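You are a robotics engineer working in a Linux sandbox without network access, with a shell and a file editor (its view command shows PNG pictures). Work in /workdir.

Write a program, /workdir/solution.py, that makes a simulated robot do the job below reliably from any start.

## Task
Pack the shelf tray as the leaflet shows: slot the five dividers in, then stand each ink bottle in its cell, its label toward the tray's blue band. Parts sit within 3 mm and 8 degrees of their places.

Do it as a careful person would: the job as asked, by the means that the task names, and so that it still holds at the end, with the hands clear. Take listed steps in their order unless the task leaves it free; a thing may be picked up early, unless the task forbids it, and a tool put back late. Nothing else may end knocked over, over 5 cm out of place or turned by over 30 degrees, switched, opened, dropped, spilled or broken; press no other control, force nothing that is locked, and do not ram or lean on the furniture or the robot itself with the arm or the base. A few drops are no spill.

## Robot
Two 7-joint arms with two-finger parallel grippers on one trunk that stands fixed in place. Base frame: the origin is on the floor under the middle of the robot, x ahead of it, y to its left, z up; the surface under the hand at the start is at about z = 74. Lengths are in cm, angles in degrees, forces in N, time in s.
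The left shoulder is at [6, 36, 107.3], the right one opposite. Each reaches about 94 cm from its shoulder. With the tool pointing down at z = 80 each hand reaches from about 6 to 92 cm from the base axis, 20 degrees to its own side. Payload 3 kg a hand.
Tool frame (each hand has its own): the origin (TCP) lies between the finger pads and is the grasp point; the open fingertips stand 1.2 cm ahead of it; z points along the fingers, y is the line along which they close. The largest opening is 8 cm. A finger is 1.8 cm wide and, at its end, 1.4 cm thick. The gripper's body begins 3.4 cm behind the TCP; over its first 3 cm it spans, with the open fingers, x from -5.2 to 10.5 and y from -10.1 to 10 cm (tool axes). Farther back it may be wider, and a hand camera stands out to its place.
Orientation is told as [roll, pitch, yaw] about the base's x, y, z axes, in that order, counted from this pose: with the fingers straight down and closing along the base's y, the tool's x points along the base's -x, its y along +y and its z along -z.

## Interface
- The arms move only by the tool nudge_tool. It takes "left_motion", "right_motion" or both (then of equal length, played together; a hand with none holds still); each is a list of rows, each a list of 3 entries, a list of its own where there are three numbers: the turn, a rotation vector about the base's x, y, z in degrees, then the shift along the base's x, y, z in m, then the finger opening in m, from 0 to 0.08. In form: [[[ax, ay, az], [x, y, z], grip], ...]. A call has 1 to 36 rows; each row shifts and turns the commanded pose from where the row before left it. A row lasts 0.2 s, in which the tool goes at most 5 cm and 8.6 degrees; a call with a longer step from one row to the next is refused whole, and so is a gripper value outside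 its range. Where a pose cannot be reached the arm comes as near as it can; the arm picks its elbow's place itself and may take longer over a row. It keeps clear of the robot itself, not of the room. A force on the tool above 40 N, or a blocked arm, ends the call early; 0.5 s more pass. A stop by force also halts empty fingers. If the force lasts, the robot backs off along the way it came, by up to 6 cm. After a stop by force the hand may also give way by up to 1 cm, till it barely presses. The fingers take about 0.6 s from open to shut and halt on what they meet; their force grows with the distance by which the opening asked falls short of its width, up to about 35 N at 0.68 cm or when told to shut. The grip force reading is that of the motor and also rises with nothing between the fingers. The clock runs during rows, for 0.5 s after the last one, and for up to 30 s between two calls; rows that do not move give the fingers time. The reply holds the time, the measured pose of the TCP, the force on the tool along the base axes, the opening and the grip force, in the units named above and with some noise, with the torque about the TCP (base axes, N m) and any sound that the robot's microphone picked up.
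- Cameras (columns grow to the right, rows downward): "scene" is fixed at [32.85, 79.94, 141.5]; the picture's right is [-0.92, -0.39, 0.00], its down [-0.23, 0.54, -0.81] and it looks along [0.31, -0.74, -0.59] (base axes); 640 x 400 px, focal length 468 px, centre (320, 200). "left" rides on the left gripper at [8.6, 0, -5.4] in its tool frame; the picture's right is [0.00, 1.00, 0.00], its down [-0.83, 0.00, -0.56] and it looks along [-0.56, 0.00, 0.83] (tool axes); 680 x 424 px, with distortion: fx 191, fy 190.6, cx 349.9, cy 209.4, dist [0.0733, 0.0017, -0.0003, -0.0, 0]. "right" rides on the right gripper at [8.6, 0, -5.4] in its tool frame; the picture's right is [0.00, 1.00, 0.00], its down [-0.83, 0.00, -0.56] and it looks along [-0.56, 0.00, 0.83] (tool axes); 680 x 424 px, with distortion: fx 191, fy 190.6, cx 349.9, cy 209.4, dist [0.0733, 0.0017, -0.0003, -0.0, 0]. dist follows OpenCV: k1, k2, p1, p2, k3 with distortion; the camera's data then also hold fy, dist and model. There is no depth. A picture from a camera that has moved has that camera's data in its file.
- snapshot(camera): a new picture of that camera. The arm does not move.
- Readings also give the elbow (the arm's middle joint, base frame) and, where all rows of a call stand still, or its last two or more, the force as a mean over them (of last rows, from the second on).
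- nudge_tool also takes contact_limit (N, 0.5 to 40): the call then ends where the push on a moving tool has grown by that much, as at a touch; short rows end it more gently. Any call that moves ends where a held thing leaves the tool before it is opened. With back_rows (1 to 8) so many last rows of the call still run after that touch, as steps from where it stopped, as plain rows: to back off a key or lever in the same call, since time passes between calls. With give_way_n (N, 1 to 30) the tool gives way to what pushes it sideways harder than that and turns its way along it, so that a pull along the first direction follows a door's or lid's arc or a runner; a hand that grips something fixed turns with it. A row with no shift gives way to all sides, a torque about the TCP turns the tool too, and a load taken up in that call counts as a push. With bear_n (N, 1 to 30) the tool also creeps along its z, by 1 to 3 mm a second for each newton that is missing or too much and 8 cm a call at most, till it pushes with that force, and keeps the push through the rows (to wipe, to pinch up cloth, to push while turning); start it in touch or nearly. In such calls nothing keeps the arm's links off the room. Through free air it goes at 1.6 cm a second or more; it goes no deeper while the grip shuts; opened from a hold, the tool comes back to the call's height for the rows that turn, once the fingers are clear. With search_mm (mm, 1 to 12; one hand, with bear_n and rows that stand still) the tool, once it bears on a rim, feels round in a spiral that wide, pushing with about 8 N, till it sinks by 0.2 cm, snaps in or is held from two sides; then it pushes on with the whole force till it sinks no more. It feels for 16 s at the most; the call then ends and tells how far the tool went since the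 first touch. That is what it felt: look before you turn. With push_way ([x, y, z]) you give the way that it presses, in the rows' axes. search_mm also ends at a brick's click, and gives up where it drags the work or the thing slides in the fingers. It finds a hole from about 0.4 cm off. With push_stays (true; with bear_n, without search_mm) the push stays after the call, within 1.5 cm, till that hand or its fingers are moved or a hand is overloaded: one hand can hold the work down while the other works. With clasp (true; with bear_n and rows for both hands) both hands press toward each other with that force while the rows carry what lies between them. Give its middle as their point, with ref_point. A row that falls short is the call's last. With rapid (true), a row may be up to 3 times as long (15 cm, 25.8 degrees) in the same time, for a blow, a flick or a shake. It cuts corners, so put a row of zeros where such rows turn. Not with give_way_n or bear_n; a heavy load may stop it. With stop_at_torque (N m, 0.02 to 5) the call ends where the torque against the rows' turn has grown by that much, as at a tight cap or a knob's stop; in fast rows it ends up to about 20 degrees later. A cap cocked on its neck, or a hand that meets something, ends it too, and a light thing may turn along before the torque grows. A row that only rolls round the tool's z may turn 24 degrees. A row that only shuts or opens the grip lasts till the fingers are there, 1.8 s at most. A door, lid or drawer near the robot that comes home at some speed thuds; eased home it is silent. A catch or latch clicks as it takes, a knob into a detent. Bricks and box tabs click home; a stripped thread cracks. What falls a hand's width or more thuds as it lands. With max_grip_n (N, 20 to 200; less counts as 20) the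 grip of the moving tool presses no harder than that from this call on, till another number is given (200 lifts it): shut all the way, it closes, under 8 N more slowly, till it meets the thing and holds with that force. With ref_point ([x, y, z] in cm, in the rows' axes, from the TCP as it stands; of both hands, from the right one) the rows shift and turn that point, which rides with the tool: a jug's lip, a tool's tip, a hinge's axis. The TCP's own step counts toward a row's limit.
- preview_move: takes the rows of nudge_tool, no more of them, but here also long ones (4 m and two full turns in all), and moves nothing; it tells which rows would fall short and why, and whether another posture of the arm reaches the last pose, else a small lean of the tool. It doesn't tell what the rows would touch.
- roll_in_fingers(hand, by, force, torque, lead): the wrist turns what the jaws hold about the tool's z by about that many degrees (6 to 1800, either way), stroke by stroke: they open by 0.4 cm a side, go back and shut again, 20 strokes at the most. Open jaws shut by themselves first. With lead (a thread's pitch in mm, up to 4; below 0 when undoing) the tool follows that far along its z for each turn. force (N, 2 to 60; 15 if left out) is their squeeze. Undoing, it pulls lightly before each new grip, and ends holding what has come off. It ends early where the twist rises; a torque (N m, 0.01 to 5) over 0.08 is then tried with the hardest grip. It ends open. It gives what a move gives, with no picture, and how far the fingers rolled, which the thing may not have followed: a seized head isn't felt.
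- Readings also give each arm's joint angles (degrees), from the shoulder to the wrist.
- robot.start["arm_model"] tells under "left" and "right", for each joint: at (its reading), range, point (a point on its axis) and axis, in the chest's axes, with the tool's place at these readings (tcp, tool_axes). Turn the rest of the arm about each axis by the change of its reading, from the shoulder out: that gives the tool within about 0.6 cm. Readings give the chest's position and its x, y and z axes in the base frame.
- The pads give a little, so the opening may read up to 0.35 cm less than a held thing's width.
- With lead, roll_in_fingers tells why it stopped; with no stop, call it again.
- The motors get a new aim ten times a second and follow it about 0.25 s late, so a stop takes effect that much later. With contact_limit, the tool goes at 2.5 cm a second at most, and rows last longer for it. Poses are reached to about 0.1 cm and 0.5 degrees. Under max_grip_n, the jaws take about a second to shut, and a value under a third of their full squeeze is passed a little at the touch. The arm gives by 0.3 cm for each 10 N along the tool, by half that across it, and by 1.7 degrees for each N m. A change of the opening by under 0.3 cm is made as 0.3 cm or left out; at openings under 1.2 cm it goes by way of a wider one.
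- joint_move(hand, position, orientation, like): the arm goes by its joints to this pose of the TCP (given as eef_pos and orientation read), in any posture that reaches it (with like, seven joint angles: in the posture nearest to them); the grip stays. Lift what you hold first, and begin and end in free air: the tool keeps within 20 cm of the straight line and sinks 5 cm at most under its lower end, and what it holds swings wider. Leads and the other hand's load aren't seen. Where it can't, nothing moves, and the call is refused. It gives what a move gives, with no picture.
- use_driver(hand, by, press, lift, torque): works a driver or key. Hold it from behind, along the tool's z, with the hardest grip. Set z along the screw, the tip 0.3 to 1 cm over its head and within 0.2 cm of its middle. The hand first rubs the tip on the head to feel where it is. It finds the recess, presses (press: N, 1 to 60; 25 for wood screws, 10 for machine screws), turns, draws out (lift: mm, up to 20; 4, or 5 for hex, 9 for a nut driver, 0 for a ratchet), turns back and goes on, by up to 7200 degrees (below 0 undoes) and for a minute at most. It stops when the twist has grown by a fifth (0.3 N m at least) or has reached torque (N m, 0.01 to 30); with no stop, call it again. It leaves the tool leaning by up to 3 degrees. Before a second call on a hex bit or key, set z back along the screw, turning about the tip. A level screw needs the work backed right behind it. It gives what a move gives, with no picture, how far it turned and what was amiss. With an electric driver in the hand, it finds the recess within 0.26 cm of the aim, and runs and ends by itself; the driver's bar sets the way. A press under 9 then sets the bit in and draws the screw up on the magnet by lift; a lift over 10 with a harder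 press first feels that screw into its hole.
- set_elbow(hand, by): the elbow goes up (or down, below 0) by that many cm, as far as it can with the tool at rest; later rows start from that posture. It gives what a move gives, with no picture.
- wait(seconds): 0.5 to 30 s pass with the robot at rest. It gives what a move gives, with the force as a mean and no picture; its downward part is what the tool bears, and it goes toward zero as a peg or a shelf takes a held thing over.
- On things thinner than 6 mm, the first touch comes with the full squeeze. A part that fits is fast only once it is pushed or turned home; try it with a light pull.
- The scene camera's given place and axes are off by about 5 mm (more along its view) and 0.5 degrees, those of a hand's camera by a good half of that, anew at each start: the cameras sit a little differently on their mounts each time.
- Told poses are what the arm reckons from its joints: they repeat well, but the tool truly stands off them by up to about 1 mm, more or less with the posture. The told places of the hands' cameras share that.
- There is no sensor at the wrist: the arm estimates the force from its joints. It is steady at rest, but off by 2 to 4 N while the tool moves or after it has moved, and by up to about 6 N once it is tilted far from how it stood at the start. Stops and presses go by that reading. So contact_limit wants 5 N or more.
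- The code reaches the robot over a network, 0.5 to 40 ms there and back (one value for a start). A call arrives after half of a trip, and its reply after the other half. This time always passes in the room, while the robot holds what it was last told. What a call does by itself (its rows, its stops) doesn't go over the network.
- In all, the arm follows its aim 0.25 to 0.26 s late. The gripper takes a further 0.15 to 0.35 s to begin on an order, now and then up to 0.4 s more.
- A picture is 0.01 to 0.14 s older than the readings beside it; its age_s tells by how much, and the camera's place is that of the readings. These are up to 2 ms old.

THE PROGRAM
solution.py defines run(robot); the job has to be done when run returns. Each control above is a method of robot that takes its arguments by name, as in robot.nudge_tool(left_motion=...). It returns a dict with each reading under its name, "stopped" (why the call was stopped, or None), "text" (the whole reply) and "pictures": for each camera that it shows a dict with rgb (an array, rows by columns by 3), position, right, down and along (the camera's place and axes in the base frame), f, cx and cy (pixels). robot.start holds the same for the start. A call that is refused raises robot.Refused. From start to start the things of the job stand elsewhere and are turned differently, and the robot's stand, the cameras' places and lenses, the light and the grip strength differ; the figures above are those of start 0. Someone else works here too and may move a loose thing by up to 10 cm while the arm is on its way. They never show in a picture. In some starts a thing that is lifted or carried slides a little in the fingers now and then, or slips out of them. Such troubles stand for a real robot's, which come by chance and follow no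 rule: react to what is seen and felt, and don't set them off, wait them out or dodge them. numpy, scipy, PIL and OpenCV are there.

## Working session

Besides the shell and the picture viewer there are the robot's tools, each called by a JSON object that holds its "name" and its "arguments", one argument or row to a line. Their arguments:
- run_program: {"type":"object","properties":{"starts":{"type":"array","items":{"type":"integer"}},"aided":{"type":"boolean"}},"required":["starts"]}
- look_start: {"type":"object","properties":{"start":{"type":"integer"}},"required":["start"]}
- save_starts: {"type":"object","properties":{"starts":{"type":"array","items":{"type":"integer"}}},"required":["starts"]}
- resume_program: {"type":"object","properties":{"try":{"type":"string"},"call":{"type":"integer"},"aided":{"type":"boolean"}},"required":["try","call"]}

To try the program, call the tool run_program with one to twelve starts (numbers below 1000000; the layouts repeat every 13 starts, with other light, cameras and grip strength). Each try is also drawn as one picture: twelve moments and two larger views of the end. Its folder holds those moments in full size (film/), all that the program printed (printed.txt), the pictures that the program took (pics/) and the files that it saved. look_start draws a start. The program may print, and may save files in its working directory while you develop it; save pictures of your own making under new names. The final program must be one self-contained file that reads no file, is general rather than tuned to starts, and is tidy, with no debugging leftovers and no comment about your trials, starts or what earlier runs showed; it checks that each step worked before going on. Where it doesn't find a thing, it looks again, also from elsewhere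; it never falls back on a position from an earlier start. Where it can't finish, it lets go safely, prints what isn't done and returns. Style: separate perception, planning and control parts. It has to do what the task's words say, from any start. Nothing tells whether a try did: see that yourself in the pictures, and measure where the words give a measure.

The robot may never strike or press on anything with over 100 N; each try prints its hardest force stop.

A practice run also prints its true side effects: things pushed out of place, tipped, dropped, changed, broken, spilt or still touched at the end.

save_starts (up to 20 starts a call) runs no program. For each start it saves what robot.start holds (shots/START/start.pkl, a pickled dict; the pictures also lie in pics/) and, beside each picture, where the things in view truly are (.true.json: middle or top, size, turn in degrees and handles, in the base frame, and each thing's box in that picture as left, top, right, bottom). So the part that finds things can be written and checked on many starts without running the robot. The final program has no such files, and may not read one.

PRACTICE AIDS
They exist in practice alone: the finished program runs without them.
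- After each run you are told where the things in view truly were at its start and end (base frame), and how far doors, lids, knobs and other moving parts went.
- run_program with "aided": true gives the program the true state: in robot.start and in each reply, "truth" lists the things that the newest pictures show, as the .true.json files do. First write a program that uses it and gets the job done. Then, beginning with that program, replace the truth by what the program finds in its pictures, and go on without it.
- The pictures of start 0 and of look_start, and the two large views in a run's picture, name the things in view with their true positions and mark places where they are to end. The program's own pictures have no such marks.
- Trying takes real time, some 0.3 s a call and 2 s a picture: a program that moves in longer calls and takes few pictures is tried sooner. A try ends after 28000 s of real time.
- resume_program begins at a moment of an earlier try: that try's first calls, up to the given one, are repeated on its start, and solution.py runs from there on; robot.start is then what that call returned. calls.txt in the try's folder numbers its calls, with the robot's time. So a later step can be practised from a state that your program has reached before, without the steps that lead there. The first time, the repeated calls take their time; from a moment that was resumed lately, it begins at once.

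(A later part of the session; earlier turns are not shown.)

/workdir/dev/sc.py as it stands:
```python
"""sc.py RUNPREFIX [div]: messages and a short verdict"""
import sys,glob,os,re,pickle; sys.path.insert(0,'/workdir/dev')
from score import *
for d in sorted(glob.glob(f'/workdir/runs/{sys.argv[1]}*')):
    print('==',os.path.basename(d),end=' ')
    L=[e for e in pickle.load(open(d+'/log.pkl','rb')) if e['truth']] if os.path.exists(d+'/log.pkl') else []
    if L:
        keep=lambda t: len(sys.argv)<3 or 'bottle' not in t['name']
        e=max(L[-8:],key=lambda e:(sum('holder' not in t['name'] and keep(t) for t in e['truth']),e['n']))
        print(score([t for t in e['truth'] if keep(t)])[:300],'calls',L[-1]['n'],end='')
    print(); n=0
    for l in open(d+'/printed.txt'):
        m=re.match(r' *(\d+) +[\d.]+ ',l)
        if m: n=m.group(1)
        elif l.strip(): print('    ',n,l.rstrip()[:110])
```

{"name": "run_program", "arguments": {
  "starts": [100,101,102,103,104,105]
}}

```text
start 100: the program ran to its end; ended at 458 s after 265 calls; force stops 0; side effects: none; picture: runs/016_start100/film.png
truly, at the start (base frame, cm): shelf tray middle [57.1, 5.7, 76.0], turned 175.0 degrees; long divider middle [70.5, 30.7, 76.6], turned -103.0 degrees; short divider middle [63.0, 40.2, 76.6], turned -13.0 degrees; short divider middle [61.7, 34.9, 76.6], turned -13.0 degrees; short divider middle [60.4, 29.5, 76.6], turned -13.0 degrees; short divider middle [59.2, 24.2, 76.6], turned -13.0 degrees; red ink bottle middle [45.7, -16.7, 77.9], turned 144.0 degrees; red ink bottle middle [60.9, -25.7, 77.9], turned 71.0 degrees; orange ink bottle middle [55.7, -12.4, 77.9], turned 81.0 degrees; orange ink bottle middle [78.1, -2.2, 77.9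], turned -108.0 degrees; green ink bottle middle [68.2, -36.2, 77.9], turned 151.0 degrees; green ink bottle middle [79.1, -26.2, 77.9], turned 77.0 degrees; blue ink bottle middle [80.5, -18.5, 77.9], turned 138.0 degrees; blue ink bottle middle [90.2, -27.0, 77.9], turned 25.0 degrees; purple ink bottle middle [93.5, -38.7, 77.9], turned 41.0 degrees; purple ink bottle middle [78.7, -35.3, 77.9], turned -103.0 degrees
truly, at the end (base frame, cm): shelf tray middle [57.2, 5.5, 76.0], turned 176.0 degrees; long divider middle [57.2, 5.5, 76.2], turned -4.0 degrees; short divider middle [64.7, 4.9, 76.2], turned -94.0 degrees; short divider middle [59.7, 5.3, 76.2], turned -94.0 degrees; short divider middle [54.7, 5.7, 76.2], turned -94.0 degrees; short divider middle [49.7, 6.1, 76.2], turned -94.0 degrees; red ink bottle middle [67.0, 2.3, 78.3], turned 175.0 degrees; red ink bottle middle [67.4, 7.1, 78.3], turned 176.0 degrees; orange ink bottle middle [62.0, 2.7, 78.3], turned 177.0 degrees; orange ink bottle middle [62.5, 7.5, 78.3], turned 176.0 degrees; green ink bottle middle [57.5, 7.8, 78.3], turned 175.0 degrees; green ink bottle middle [57.1, 3.0, 78.3], turned 176.0 degrees; blue ink bottle middle [52.2, 3.5, 78.3], turned 175.0 degrees; blue ink bottle middle [52.5, 8.4, 78.3], turned 176.0 degrees; purple ink bottle middle [47.5, 8.8, 78.3], turned 175.0 degrees; purple ink bottle middle [47.1, 3.7, 78.3], turned 176.0 degrees

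start 101: the program ran to its end; ended at 515 s after 274 calls; force stops 0; side effects: none; picture: runs/016_start101/film.png
truly, at the start (base frame, cm): shelf tray middle [54.0, 7.8, 76.0], turned 70.0 degrees; long divider middle [82.4, 36.0, 76.6], turned -97.0 degrees; short divider middle [74.0, 44.6, 76.6], turned -7.0 degrees; short divider middle [73.3, 39.2, 76.6], turned -7.0 degrees; short divider middle [72.6, 33.7, 76.6], turned -7.0 degrees; short divider middle [71.8, 28.3, 76.6], turned -7.0 degrees; red ink bottle middle [52.8, -33.8, 77.9], turned -42.0 degrees; red ink bottle middle [65.5, -34.4, 77.9], turned -82.0 degrees; orange ink bottle middle [76.0, 5.6, 77.9], turned 93.0 degrees; orange ink bottle middle [83.6, -16.0, 77.9], turned -75.0 degrees; green ink bottle middle [50.2, -20.3, 77.9], turned 139.0 degrees; green ink bottle middle [66.8, -17.6, 77.9], turned 156.0 degrees; blue ink bottle middle [68.8, -8.0, 77.9], turned 88.0 degrees; blue ink bottle middle [78.1, -30.5, 77.9], turned 115.0 degrees; purple ink bottle middle [57.9, -10.0, 77.9], turned -96.0 degrees; purple ink bottle middle [74.8, -18.5, 77.9], turned -95.0 degrees
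truly, at the end (base frame, cm): shelf tray middle [53.8, 8.2, 76.0], turned 70.0 degrees; long divider middle [53.8, 8.3, 76.2], turned -110.0 degrees; short divider middle [51.2, 1.2, 76.2], turned -20.0 degrees; short divider middle [52.9, 5.9, 76.2], turned -20.0 degrees; short divider middle [54.6, 10.6, 76.2], turned -20.0 degrees; short divider middle [56.4, 15.3, 76.2], turned -20.0 degrees; red ink bottle middle [48.0, -0.2, 78.3], turned 70.0 degrees; red ink bottle middle [52.7, -2.0, 78.3], turned 69.0 degrees; orange ink bottle middle [49.8, 4.5, 78.3], turned 70.0 degrees; orange ink bottle middle [54.6, 2.7, 78.3], turned 70.0 degrees; green ink bottle middle [51.5, 9.3, 78.3], turned 69.0 degrees; green ink bottle middle [56.2, 7.4, 78.3], turned 71.0 degrees; blue ink bottle middle [53.3, 13.8, 78.3], turned 69.0 degrees; blue ink bottle middle [57.9, 12.1, 78.3], turned 70.0 degrees; purple ink bottle middle [59.6, 16.7, 78.3], turned 70.0 degrees; purple ink bottle middle [55.0, 18.5, 78.3], turned 70.0 degrees

start 102: the program ran to its end; ended at 511 s after 274 calls; force stops 0; side effects: none; picture: runs/016_start102/film.png
truly, at the start (base frame, cm): shelf tray middle [65.0, 8.8, 76.0], turned 3.0 degrees; long divider middle [76.3, 32.4, 76.6], turned -114.0 degrees; short divider middle [70.8, 43.2, 76.6], turned -24.0 degrees; short divider middle [68.5, 38.2, 76.6], turned -24.0 degrees; short divider middle [66.2, 33.2, 76.6], turned -24.0 degrees; short divider middle [63.9, 28.2, 76.6], turned -24.0 degrees; red ink bottle middle [72.2, -22.3, 77.9], turned -81.0 degrees; red ink bottle middle [49.6, -13.3, 77.9], turned -57.0 degrees; orange ink bottle middle [45.3, 5.0, 77.9], turned 155.0 degrees; orange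 ink bottle middle [73.1, -11.5, 77.9], turned 110.0 degrees; green ink bottle middle [84.1, 12.5, 77.9], turned -133.0 degrees; green ink bottle middle [67.1, -37.0, 77.9], turned -3.0 degrees; blue ink bottle middle [85.2, -23.6, 77.9], turned 107.0 degrees; blue ink bottle middle [61.2, -5.1, 77.9], turned -140.0 degrees; purple ink bottle middle [82.7, -7.9, 77.9], turned 138.0 degrees; purple ink bottle middle [50.2, -30.5, 77.9], turned 121.0 degrees
truly, at the end (base frame, cm): shelf tray middle [64.9, 8.7, 76.0], turned 2.0 degrees; long divider middle [64.9, 8.7, 76.2], turned 2.0 degrees; short divider middle [57.4, 8.5, 76.2], turned -88.0 degrees; short divider middle [62.4, 8.6, 76.2], turned -88.0 degrees; short divider middle [67.4, 8.8, 76.2], turned -88.0 degrees; short divider middle [72.4, 9.0, 76.2], turned -88.0 degrees; red ink bottle middle [55.0, 5.8, 78.3], turned 2.0 degrees; red ink bottle middle [54.8, 10.9, 78.3], turned 2.0 degrees; orange ink bottle middle [60.0, 5.9, 78.3], turned 2.0 degrees; orange ink bottle middle [59.8, 11.1, 78.3], turned 2.0 degrees; green ink bottle middle [65.0, 6.1, 78.3], turned 2.0 degrees; green ink bottle middle [64.9, 11.2, 78.3], turned 2.0 degrees; blue ink bottle middle [70.1, 6.5, 78.3], turned 3.0 degrees; blue ink bottle middle [69.8, 11.4, 78.3], turned 2.0 degrees; purple ink bottle middle [75.1, 6.7, 78.3], turned 2.0 degrees; purple ink bottle middle [74.9, 11.6, 78.3], turned 1.0 degrees

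start 103: the program ran to its end; ended at 503 s after 276 calls; force stops 0; side effects: none; picture: runs/016_start103/film.png
truly, at the start (base frame, cm): shelf tray middle [48.0, 3.2, 76.0], turned 122.0 degrees; long divider middle [63.1, 32.1, 76.6], turned -100.0 degrees; short divider middle [55.1, 41.1, 76.6], turned -10.0 degrees; short divider middle [54.1, 35.7, 76.6], turned -10.0 degrees; short divider middle [53.1, 30.3, 76.6], turned -10.0 degrees; short divider middle [52.1, 24.9, 76.6], turned -10.0 degrees; red ink bottle middle [75.5, -20.0, 77.9], turned 59.0 degrees; red ink bottle middle [53.3, -18.7, 77.9], turned -180.0 degrees; orange ink bottle middle [72.6, -7.8, 77.9], turned 108.0 degrees; orange ink bottle middle [84.3, -29.1, 77.9], turned 98.0 degrees; green ink bottle middle [72.9, 0.1, 77.9], turned 77.0 degrees; green ink bottle middle [61.6, -31.7, 77.9], turned -91.0 degrees; blue ink bottle middle [68.9, 8.0, 77.9], turned -76.0 degrees; blue ink bottle middle [64.0, -20.1, 77.9], turned 173.0 degrees; purple ink bottle middle [91.3, -19.3, 77.9], turned -165.0 degrees; purple ink bottle middle [66.1, -39.4, 77.9], turned 104.0 degrees
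truly, at the end (base frame, cm): shelf tray middle [48.4, 3.5, 76.0], turned 121.0 degrees; long divider middle [48.4, 3.5, 76.2], turned -59.0 degrees; short divider middle [52.3, -3.0, 76.2], turned -149.0 degrees; short divider middle [49.7, 1.3, 76.2], turned -149.0 degrees; short divider middle [47.1, 5.6, 76.2], turned -149.0 degrees; short divider middle [44.5, 9.9, 76.2], turned -149.0 degrees; red ink bottle middle [55.8, -3.9, 78.3], turned 121.0 degrees; red ink bottle middle [51.5, -6.4, 78.3], turned 121.0 degrees; orange ink bottle middle [48.9, -2.1, 78.3], turned 121.0 degrees; orange ink bottle middle [53.2, 0.5, 78.3], turned 121.0 degrees; green ink bottle middle [46.4, 2.2, 78.3], turned 120.0 degrees; green ink bottle middle [50.6, 4.8, 78.3], turned 121.0 degrees; blue ink bottle middle [48.0, 9.1, 78.3], turned 122.0 degrees; blue ink bottle middle [43.7, 6.4, 78.3], turned 122.0 degrees; purple ink bottle middle [45.4, 13.4, 78.3], turned 121.0 degrees; purple ink bottle middle [41.1, 10.7, 78.3], turned 121.0 degrees

start 104: the program ran to its end; ended at 451 s after 253 calls; force stops 0; side effects: none; picture: runs/016_start104/film.png
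truly, at the start (base frame, cm): shelf tray middle [59.3, 4.1, 76.0], turned -83.0 degrees; long divider middle [78.9, 36.9, 76.6], turned -72.0 degrees; short divider middle [67.6, 41.2, 76.6], turned 18.0 degrees; short divider middle [69.2, 35.9, 76.6], turned 18.0 degrees; short divider middle [70.9, 30.7, 76.6], turned 18.0 degrees; short divider middle [72.6, 25.4, 76.6], turned 18.0 degrees; red ink bottle middle [75.2, -21.6, 77.9], turned -103.0 degrees; red ink bottle middle [62.4, -16.4, 77.9], turned -10.0 degrees; orange ink bottle middle [75.8, 9.6, 77.9], turned 108.0 degrees; orange ink bottle middle [60.9, -24.7, 77.9], turned -79.0 degrees; green ink bottle middle [73.2, -13.3, 77.9], turned -37.0 degrees; green ink bottle middle [57.0, -38.9, 77.9], turned -81.0 degrees; blue ink bottle middle [83.8, -25.7, 77.9], turned -29.0 degrees; blue ink bottle middle [40.6, -25.6, 77.9], turned 84.0 degrees; purple ink bottle middle [70.5, -29.4, 77.9], turned -99.0 degrees; purple ink bottle middle [43.2, -0.4, 77.9], turned -149.0 degrees
truly, at the end (base frame, cm): shelf tray middle [59.3, 4.7, 76.0], turned -84.0 degrees; long divider middle [59.2, 4.7, 76.2], turned -84.0 degrees; short divider middle [58.4, 12.2, 76.2], turned 6.0 degrees; short divider middle [58.9, 7.2, 76.2], turned 6.0 degrees; short divider middle [59.5, 2.2, 76.2], turned 6.0 degrees; short divider middle [60.0, -2.7, 76.2], turned 6.0 degrees; red ink bottle middle [55.8, 14.6, 78.3], turned -84.0 degrees; red ink bottle middle [60.7, 15.0, 78.3], turned -84.0 degrees; orange ink bottle middle [56.2, 9.6, 78.3], turned -84.0 degrees; orange ink bottle middle [61.2, 10.0, 78.3], turned -84.0 degrees; green ink bottle middle [56.8, 4.5, 78.3], turned -84.0 degrees; green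 ink bottle middle [61.7, 5.1, 78.3], turned -85.0 degrees; blue ink bottle middle [62.2, 0.0, 78.3], turned -83.0 degrees; blue ink bottle middle [57.2, -0.5, 78.3], turned -83.0 degrees; purple ink bottle middle [62.8, -4.9, 78.3], turned -85.0 degrees; purple ink bottle middle [57.8, -5.4, 78.3], turned -84.0 degrees

start 105: the program ran to its end; ended at 505 s after 280 calls; force stops 0; side effects: none; picture: runs/016_start105/film.png
truly, at the start (base frame, cm): shelf tray middle [68.1, 4.5, 76.0], turned -171.0 degrees; long divider middle [72.6, 26.7, 76.6], turned -113.0 degrees; short divider middle [66.8, 37.3, 76.6], turned -23.0 degrees; short divider middle [64.7, 32.2, 76.6], turned -23.0 degrees; short divider middle [62.5, 27.2, 76.6], turned -23.0 degrees; short divider middle [60.4, 22.1, 76.6], turned -23.0 degrees; red ink bottle middle [82.0, -21.1, 77.9], turned 5.0 degrees; red ink bottle middle [69.2, -38.8, 77.9], turned 120.0 degrees; orange ink bottle middle [55.7, -23.2, 77.9], turned -92.0 degrees; orange ink bottle middle [67.5, -18.4, 77.9], turned -103.0 degrees; green ink bottle middle [40.9, -18.1, 77.9], turned 19.0 degrees; green ink bottle middle [50.1, -51.3, 77.9], turned 56.0 degrees; blue ink bottle middle [54.1, -13.4, 77.9], turned -177.0 degrees; blue ink bottle middle [78.1, -10.0, 77.9], turned 154.0 degrees; purple ink bottle middle [58.2, -49.6, 77.9], turned 95.0 degrees; purple ink bottle middle [93.4, -32.4, 77.9], turned -62.0 degrees
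truly, at the end (base frame, cm): shelf tray middle [68.0, 4.7, 76.0], turned -170.0 degrees; long divider middle [68.0, 4.7, 76.2], turned 10.0 degrees; short divider middle [75.3, 6.0, 76.2], turned -80.0 degrees; short divider middle [70.4, 5.2, 76.2], turned -80.0 degrees; short divider middle [65.5, 4.3, 76.2], turned -80.0 degrees; short divider middle [60.6, 3.4, 76.2], turned -80.0 degrees; red ink bottle middle [77.4, 8.9, 78.3], turned -171.0 degrees; red ink bottle middle [78.3, 3.9, 78.3], turned -171.0 degrees; orange ink bottle middle [72.6, 8.1, 78.3], turned -170.0 degrees; orange ink bottle middle [73.4, 3.1, 78.3], turned -170.0 degrees; green ink bottle middle [67.5, 7.3, 78.3], turned -170.0 degrees; green ink bottle middle [68.5, 2.2, 78.3], turned -170.0 degrees; blue ink bottle middle [63.5, 1.5, 78.3], turned -169.0 degrees; blue ink bottle middle [62.6, 6.4, 78.3], turned -170.0 degrees; purple ink bottle middle [58.6, 0.6, 78.3], turned -170.0 degrees; purple ink bottle middle [57.7, 5.6, 78.3], turned -170.0 degrees
```

```bash
cd /workdir && ls runs/016_start100 runs/016_start100/film; python dev/sc.py 016; cat dev/score.py; grep -rl "truly" runs/016_start100 | head
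```

```text
runs/016_start100:
calls.txt
film
film.png
log.pkl
pics
printed.txt
solution.py

runs/016_start100/film:
00_0s.png
01_26s.png
02_49s.png
03_80s.png
04_104s.png
05_133s.png
06_162s.png
07_207s.png
08_262s.png
09_325s.png
10_382s.png
11_458s.png
== 016_start100 
     265 The tray is packed.
     265 cpu 49
== 016_start101 
     274 The tray is packed.
     274 cpu 69
== 016_start102 
     274 The tray is packed.
     274 cpu 55
== 016_start103 
     230 Setback: the blue bottle slipped out of the fingers.
     276 The tray is packed.
     276 cpu 53
== 016_start104 
     253 The tray is packed.
     253 cpu 50
== 016_start105 
     280 The tray is packed.
     280 cpu 56
"""score.py RUNPREFIX : deviations at the end of aided runs (from the logged truth)"""
import sys,glob,os; sys.path.insert(0,'/workdir/dev')
import pickle, numpy as np
COL=("red","orange","green","blue","purple")
def score(things):
    tray=[t for t in things if t['name']=='shelf tray']
    if not tray: return 'no tray in view'
    tray=tray[0]; a=np.radians(tray['yaw']); R=np.array([[np.cos(a),np.sin(a)],[-np.sin(a),np.cos(a)]])
    bad=[];worst=0;wa=0;cells=set()
    for t in things:
        p=R@(np.array(t['centre'][:2])-tray['centre'][:2]); dy=t['yaw']-tray['yaw']; n=t['name']
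        if 'bottle' in n:
            g=(-10+5*COL.index(n.split()[0]),2.5*np.sign(p[1])); ang=abs((dy+180)%360-180); z=78.3
        elif n=='long divider': g=(0,0); ang=abs((dy+90)%180-90); z=76.2
        elif n=='short divider': g=(min((-7.5,-2.5,2.5,7.5),key=lambda x:abs(x-p[0])),0); ang=abs(dy%180-90); z=76.2
        else: continue
        d=np.linalg.norm([*(p-g),t['centre'][2]-z]); cells.add(g); worst=max(worst,d); wa=max(wa,ang)
        if d>0.3 or ang>8 or t.get('tilt',0)>3: bad.append((n,p.round(2).tolist(),t['centre'][2],ang,t.get('tilt')))
    return f"{len(cells)}/15 worst {worst:.2f} cm {wa:.0f} deg {'BAD '+str(bad) if bad else 'ok'}"
if __name__=='__main__':
  for d in sorted(glob.glob(f'/workdir/runs/{sys.argv[1]}*')):
    print('==',os.path.basename(d),end=' ')
    if os.path.exists(d+'/log.pkl'):
        L=[e for e in pickle.load(open(d+'/log.pkl','rb')) if e['truth']]
        if L:
            e=max(L[-8:],key=lambda e:(sum('holder' not in t['name'] for t in e['truth']),e['n']))
            print(score(e['truth']),'calls',L[-1]['n'],end='')
    print()
    import re
    for l in open(d+'/printed.txt'):
        if l.strip() and not re.match(r' *\d+ +[\d.]+ ',l): print('    ',l.rstrip()[:200])
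runs/016_start100/solution.py
```

```bash
cd /workdir && cat dev/pl.sh dev/force.py dev/f_div.py; dev/pl.sh 016_start103 226 256
```

```text
#!/bin/bash
# run from to
awk -v a=$2 -v b=$3 '{ if ($1 ~ /^[0-9]+$/) n=$1; if (n>=a && n<=b) print }' /workdir/runs/$1*/printed.txt | grep -v '^ *$' | sed -e 's/work>//; s/fill>advance>//; s/nudge/n/; s/views_round>//; s/go_to_see>//; s/fill>//; s/, /,/g; s/stopped in row/row/' | cut -c1-170


# ---------------------------------------------------------------- development only: forced drops
import random
MAX_CALLS, MAX_SETBACKS = 700, 12
def HOOK(proxy, name, kw, stack):
    p = CUR['p']
    if 'rng' not in CUR:
        CUR['rng'] = random.Random(int(proxy.start['pictures']['left']['rgb'].sum())); CUR['k'] = 0; CUR['last'] = None
        CUR['plan'] = {k: CUR['rng'].uniform(*SPAN) for k in CUR['rng'].sample(range(*AMONG), COUNT)}
        print('PLAN', CUR['plan'])
    if name == 'nudge_tool' and stack.endswith('pack>carry') and CUR['last'] is not p.arm.hold:
        CUR['last'] = p.arm.hold; share = CUR['plan'].get(CUR['k']); CUR['k'] += 1
        if share is None: return None
        key = [k for k in kw if k.endswith('_motion')][0]
        rows = kw[key]; k = int(share * len(rows))
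        print('DROP', p.arm.part.name, 'at row', k, 'of', len(rows))
        wide = 0.04 if p.arm.part.is_bottle else 0.016
        proxy.r.nudge_tool(**{key: [[r[0], r[1], wide if i >= k else r[2]] for i, r in enumerate(rows[:k + 3])]})
        proxy.r.nudge_tool(**{key: [[[0, 0, 0], [0, 0, 0.01], wide]] * 3})
        return {key: [[[0, 0, 0], [0, 0, 0], 0.0]]}
def work(self):
    self.survey()
    for places in STAGES:
        if not self.fill_all(places): return
Packer.work = work
AMONG, COUNT, SPAN = (0, 5), 2, (0.05, 0.9)
STAGES = (DIVIDER_PLACES[:1], DIVIDER_PLACES)
 226  413.1 n l take n4 p[68.86,8.15,83.74] o[-0.2,-0.1,13.9] F[1.9,2.2,1.5] g5.0 j[18,41,7] 
 227  415.0 n l take n7 p[68.9,8.17,81.32] o[-0.1,-0.1,13.9] F[0.7,0.0,0.3] g5.0 j[18,44,6] 
 228  416.6 n l take n1 p[68.9,8.15,81.34] o[-0.1,-0.1,13.9] F[0.8,0.5,0.3] g2.72 j[18,44,6] 
 229  416.6 snap l take>hold_of_bottle
 230  419.0 n l pack>carry n34 p[64.43,9.41,83.09] o[0.1,-0.2,-8.8] F[3.2,0.8,-0.5] g0.0 j[14,36,11] row 8 (left hand): the held thing left the tool; the comman
Setback: the blue bottle slipped out of the fingers.
 231  420.1 n l empty_hand>let_go n1 p[64.43,9.4,83.09] o[0.1,-0.2,-8.8] F[3.1,0.9,-0.5] g3.6 j[14,36,11] 
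 232  421.6 n l empty_hand>let_go n5 p[64.36,9.39,91.04] o[0.1,-0.2,-8.8] F[2.1,-1.5,-1.5] g3.6 j[13,27,12] 
 234  423.7 snap l look
 235  426.1 n l take>hover_over>fly n7 p[64.77,9.41,89.34] o[0.1,-0.2,6.9] F[1.8,1.0,0.1] g5.0 j[16,29,9] 
 236  426.1 snap l take>hover_over>look
 237  427.7 n l take n4 p[64.8,9.35,83.79] o[0.1,-0.2,8.4] F[2.1,1.4,-1.1] g5.0 j[17,35,8] 
 238  429.6 n l take n7 p[64.82,9.36,81.36] o[0.1,-0.2,8.4] F[1.3,-0.5,1.4] g5.0 j[17,38,8] 
 239  431.4 n l take n1 p[64.81,9.41,81.39] o[0.0,0.1,8.4] F[1.4,-1.8,-0.3] g2.72 j[17,38,8] 
 240  431.4 snap l take>hold_of_bottle
 241  438.3 n l pack>carry n30 p[47.92,9.07,87.12] o[-0.1,0.0,-148.8] F[2.1,0.8,-2.0] g2.7 j[-17,17,47] 
 242  438.3 snap l pack>check_hold>look
 243  439.7 n l pack>check_hold n3 p[47.9,9.0,88.63] o[-0.1,0.0,-148.7] F[1.6,0.0,-3.8] g2.7 j[-18,15,50] 
 244  439.7 snap l pack>check_hold>look
 245  441.6 n l pack>line_up n6 p[47.9,9.08,87.31] o[0.0,0.3,-151.1] F[2.8,1.3,-2.2] g2.7 j[-17,17,48] 
 246  444.9 n l pack>lower n13 p[47.88,9.06,81.96] o[0.0,0.2,-151.1] F[1.4,1.9,2.4] g2.7 j[-10,25,39] row 13 (left hand): the force on the tool changed by as muc
 247  446.0 n l pack>let_go n1 p[47.87,9.06,81.95] o[0.0,0.2,-151.1] F[1.4,1.7,1.8] g3.6 j[-10,25,39] 
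 248  447.5 n l pack>let_go n5 p[47.88,9.05,89.99] o[0.0,0.2,-151.0] F[0.5,-2.0,-1.5] g3.6 j[-20,12,52] 
 249  447.5 snap l pack>look
 250  455.5 n l take>hover_over>use>fly n27 p[59.99,55.03,100.95] o[0.1,-0.1,-0.2] F[2.0,-0.5,-0.4] g3.6 j[-36,8,17] 
 251  462.2 n r take>hover_over>fly n30 p[91.33,-19.34,89.68] o[0.6,39.9,-166.5] F[-0.3,1.7,-0.7] g5.0 j[-10,65,30] 
 252  463.4 set_e r take>hover_over>fly n0 p[91.31,-19.3,89.77] o[0.3,40.0,-166.6] F[1.6,2.6,-0.9] g5.0 j[-2,61,17] 
 253  463.4 snap r take>hover_over>look
 254  465.0 n r take n4 p[91.25,-19.26,84.13] o[0.4,39.8,-164.8] F[0.9,1.9,-0.8] g5.0 j[-2,68,18] 
 255  467.0 n r take n7 p[91.25,-19.31,81.69] o[0.0,40.1,-165.0] F[2.4,0.0,-1.4] g5.0 j[-1,71,18] 
 256  468.6 n r take n1 p[91.25,-19.31,81.7] o[0.1,40.1,-164.9] F[2.5,-0.2,-2.0] g2.7 j[-1,71,17] 
```

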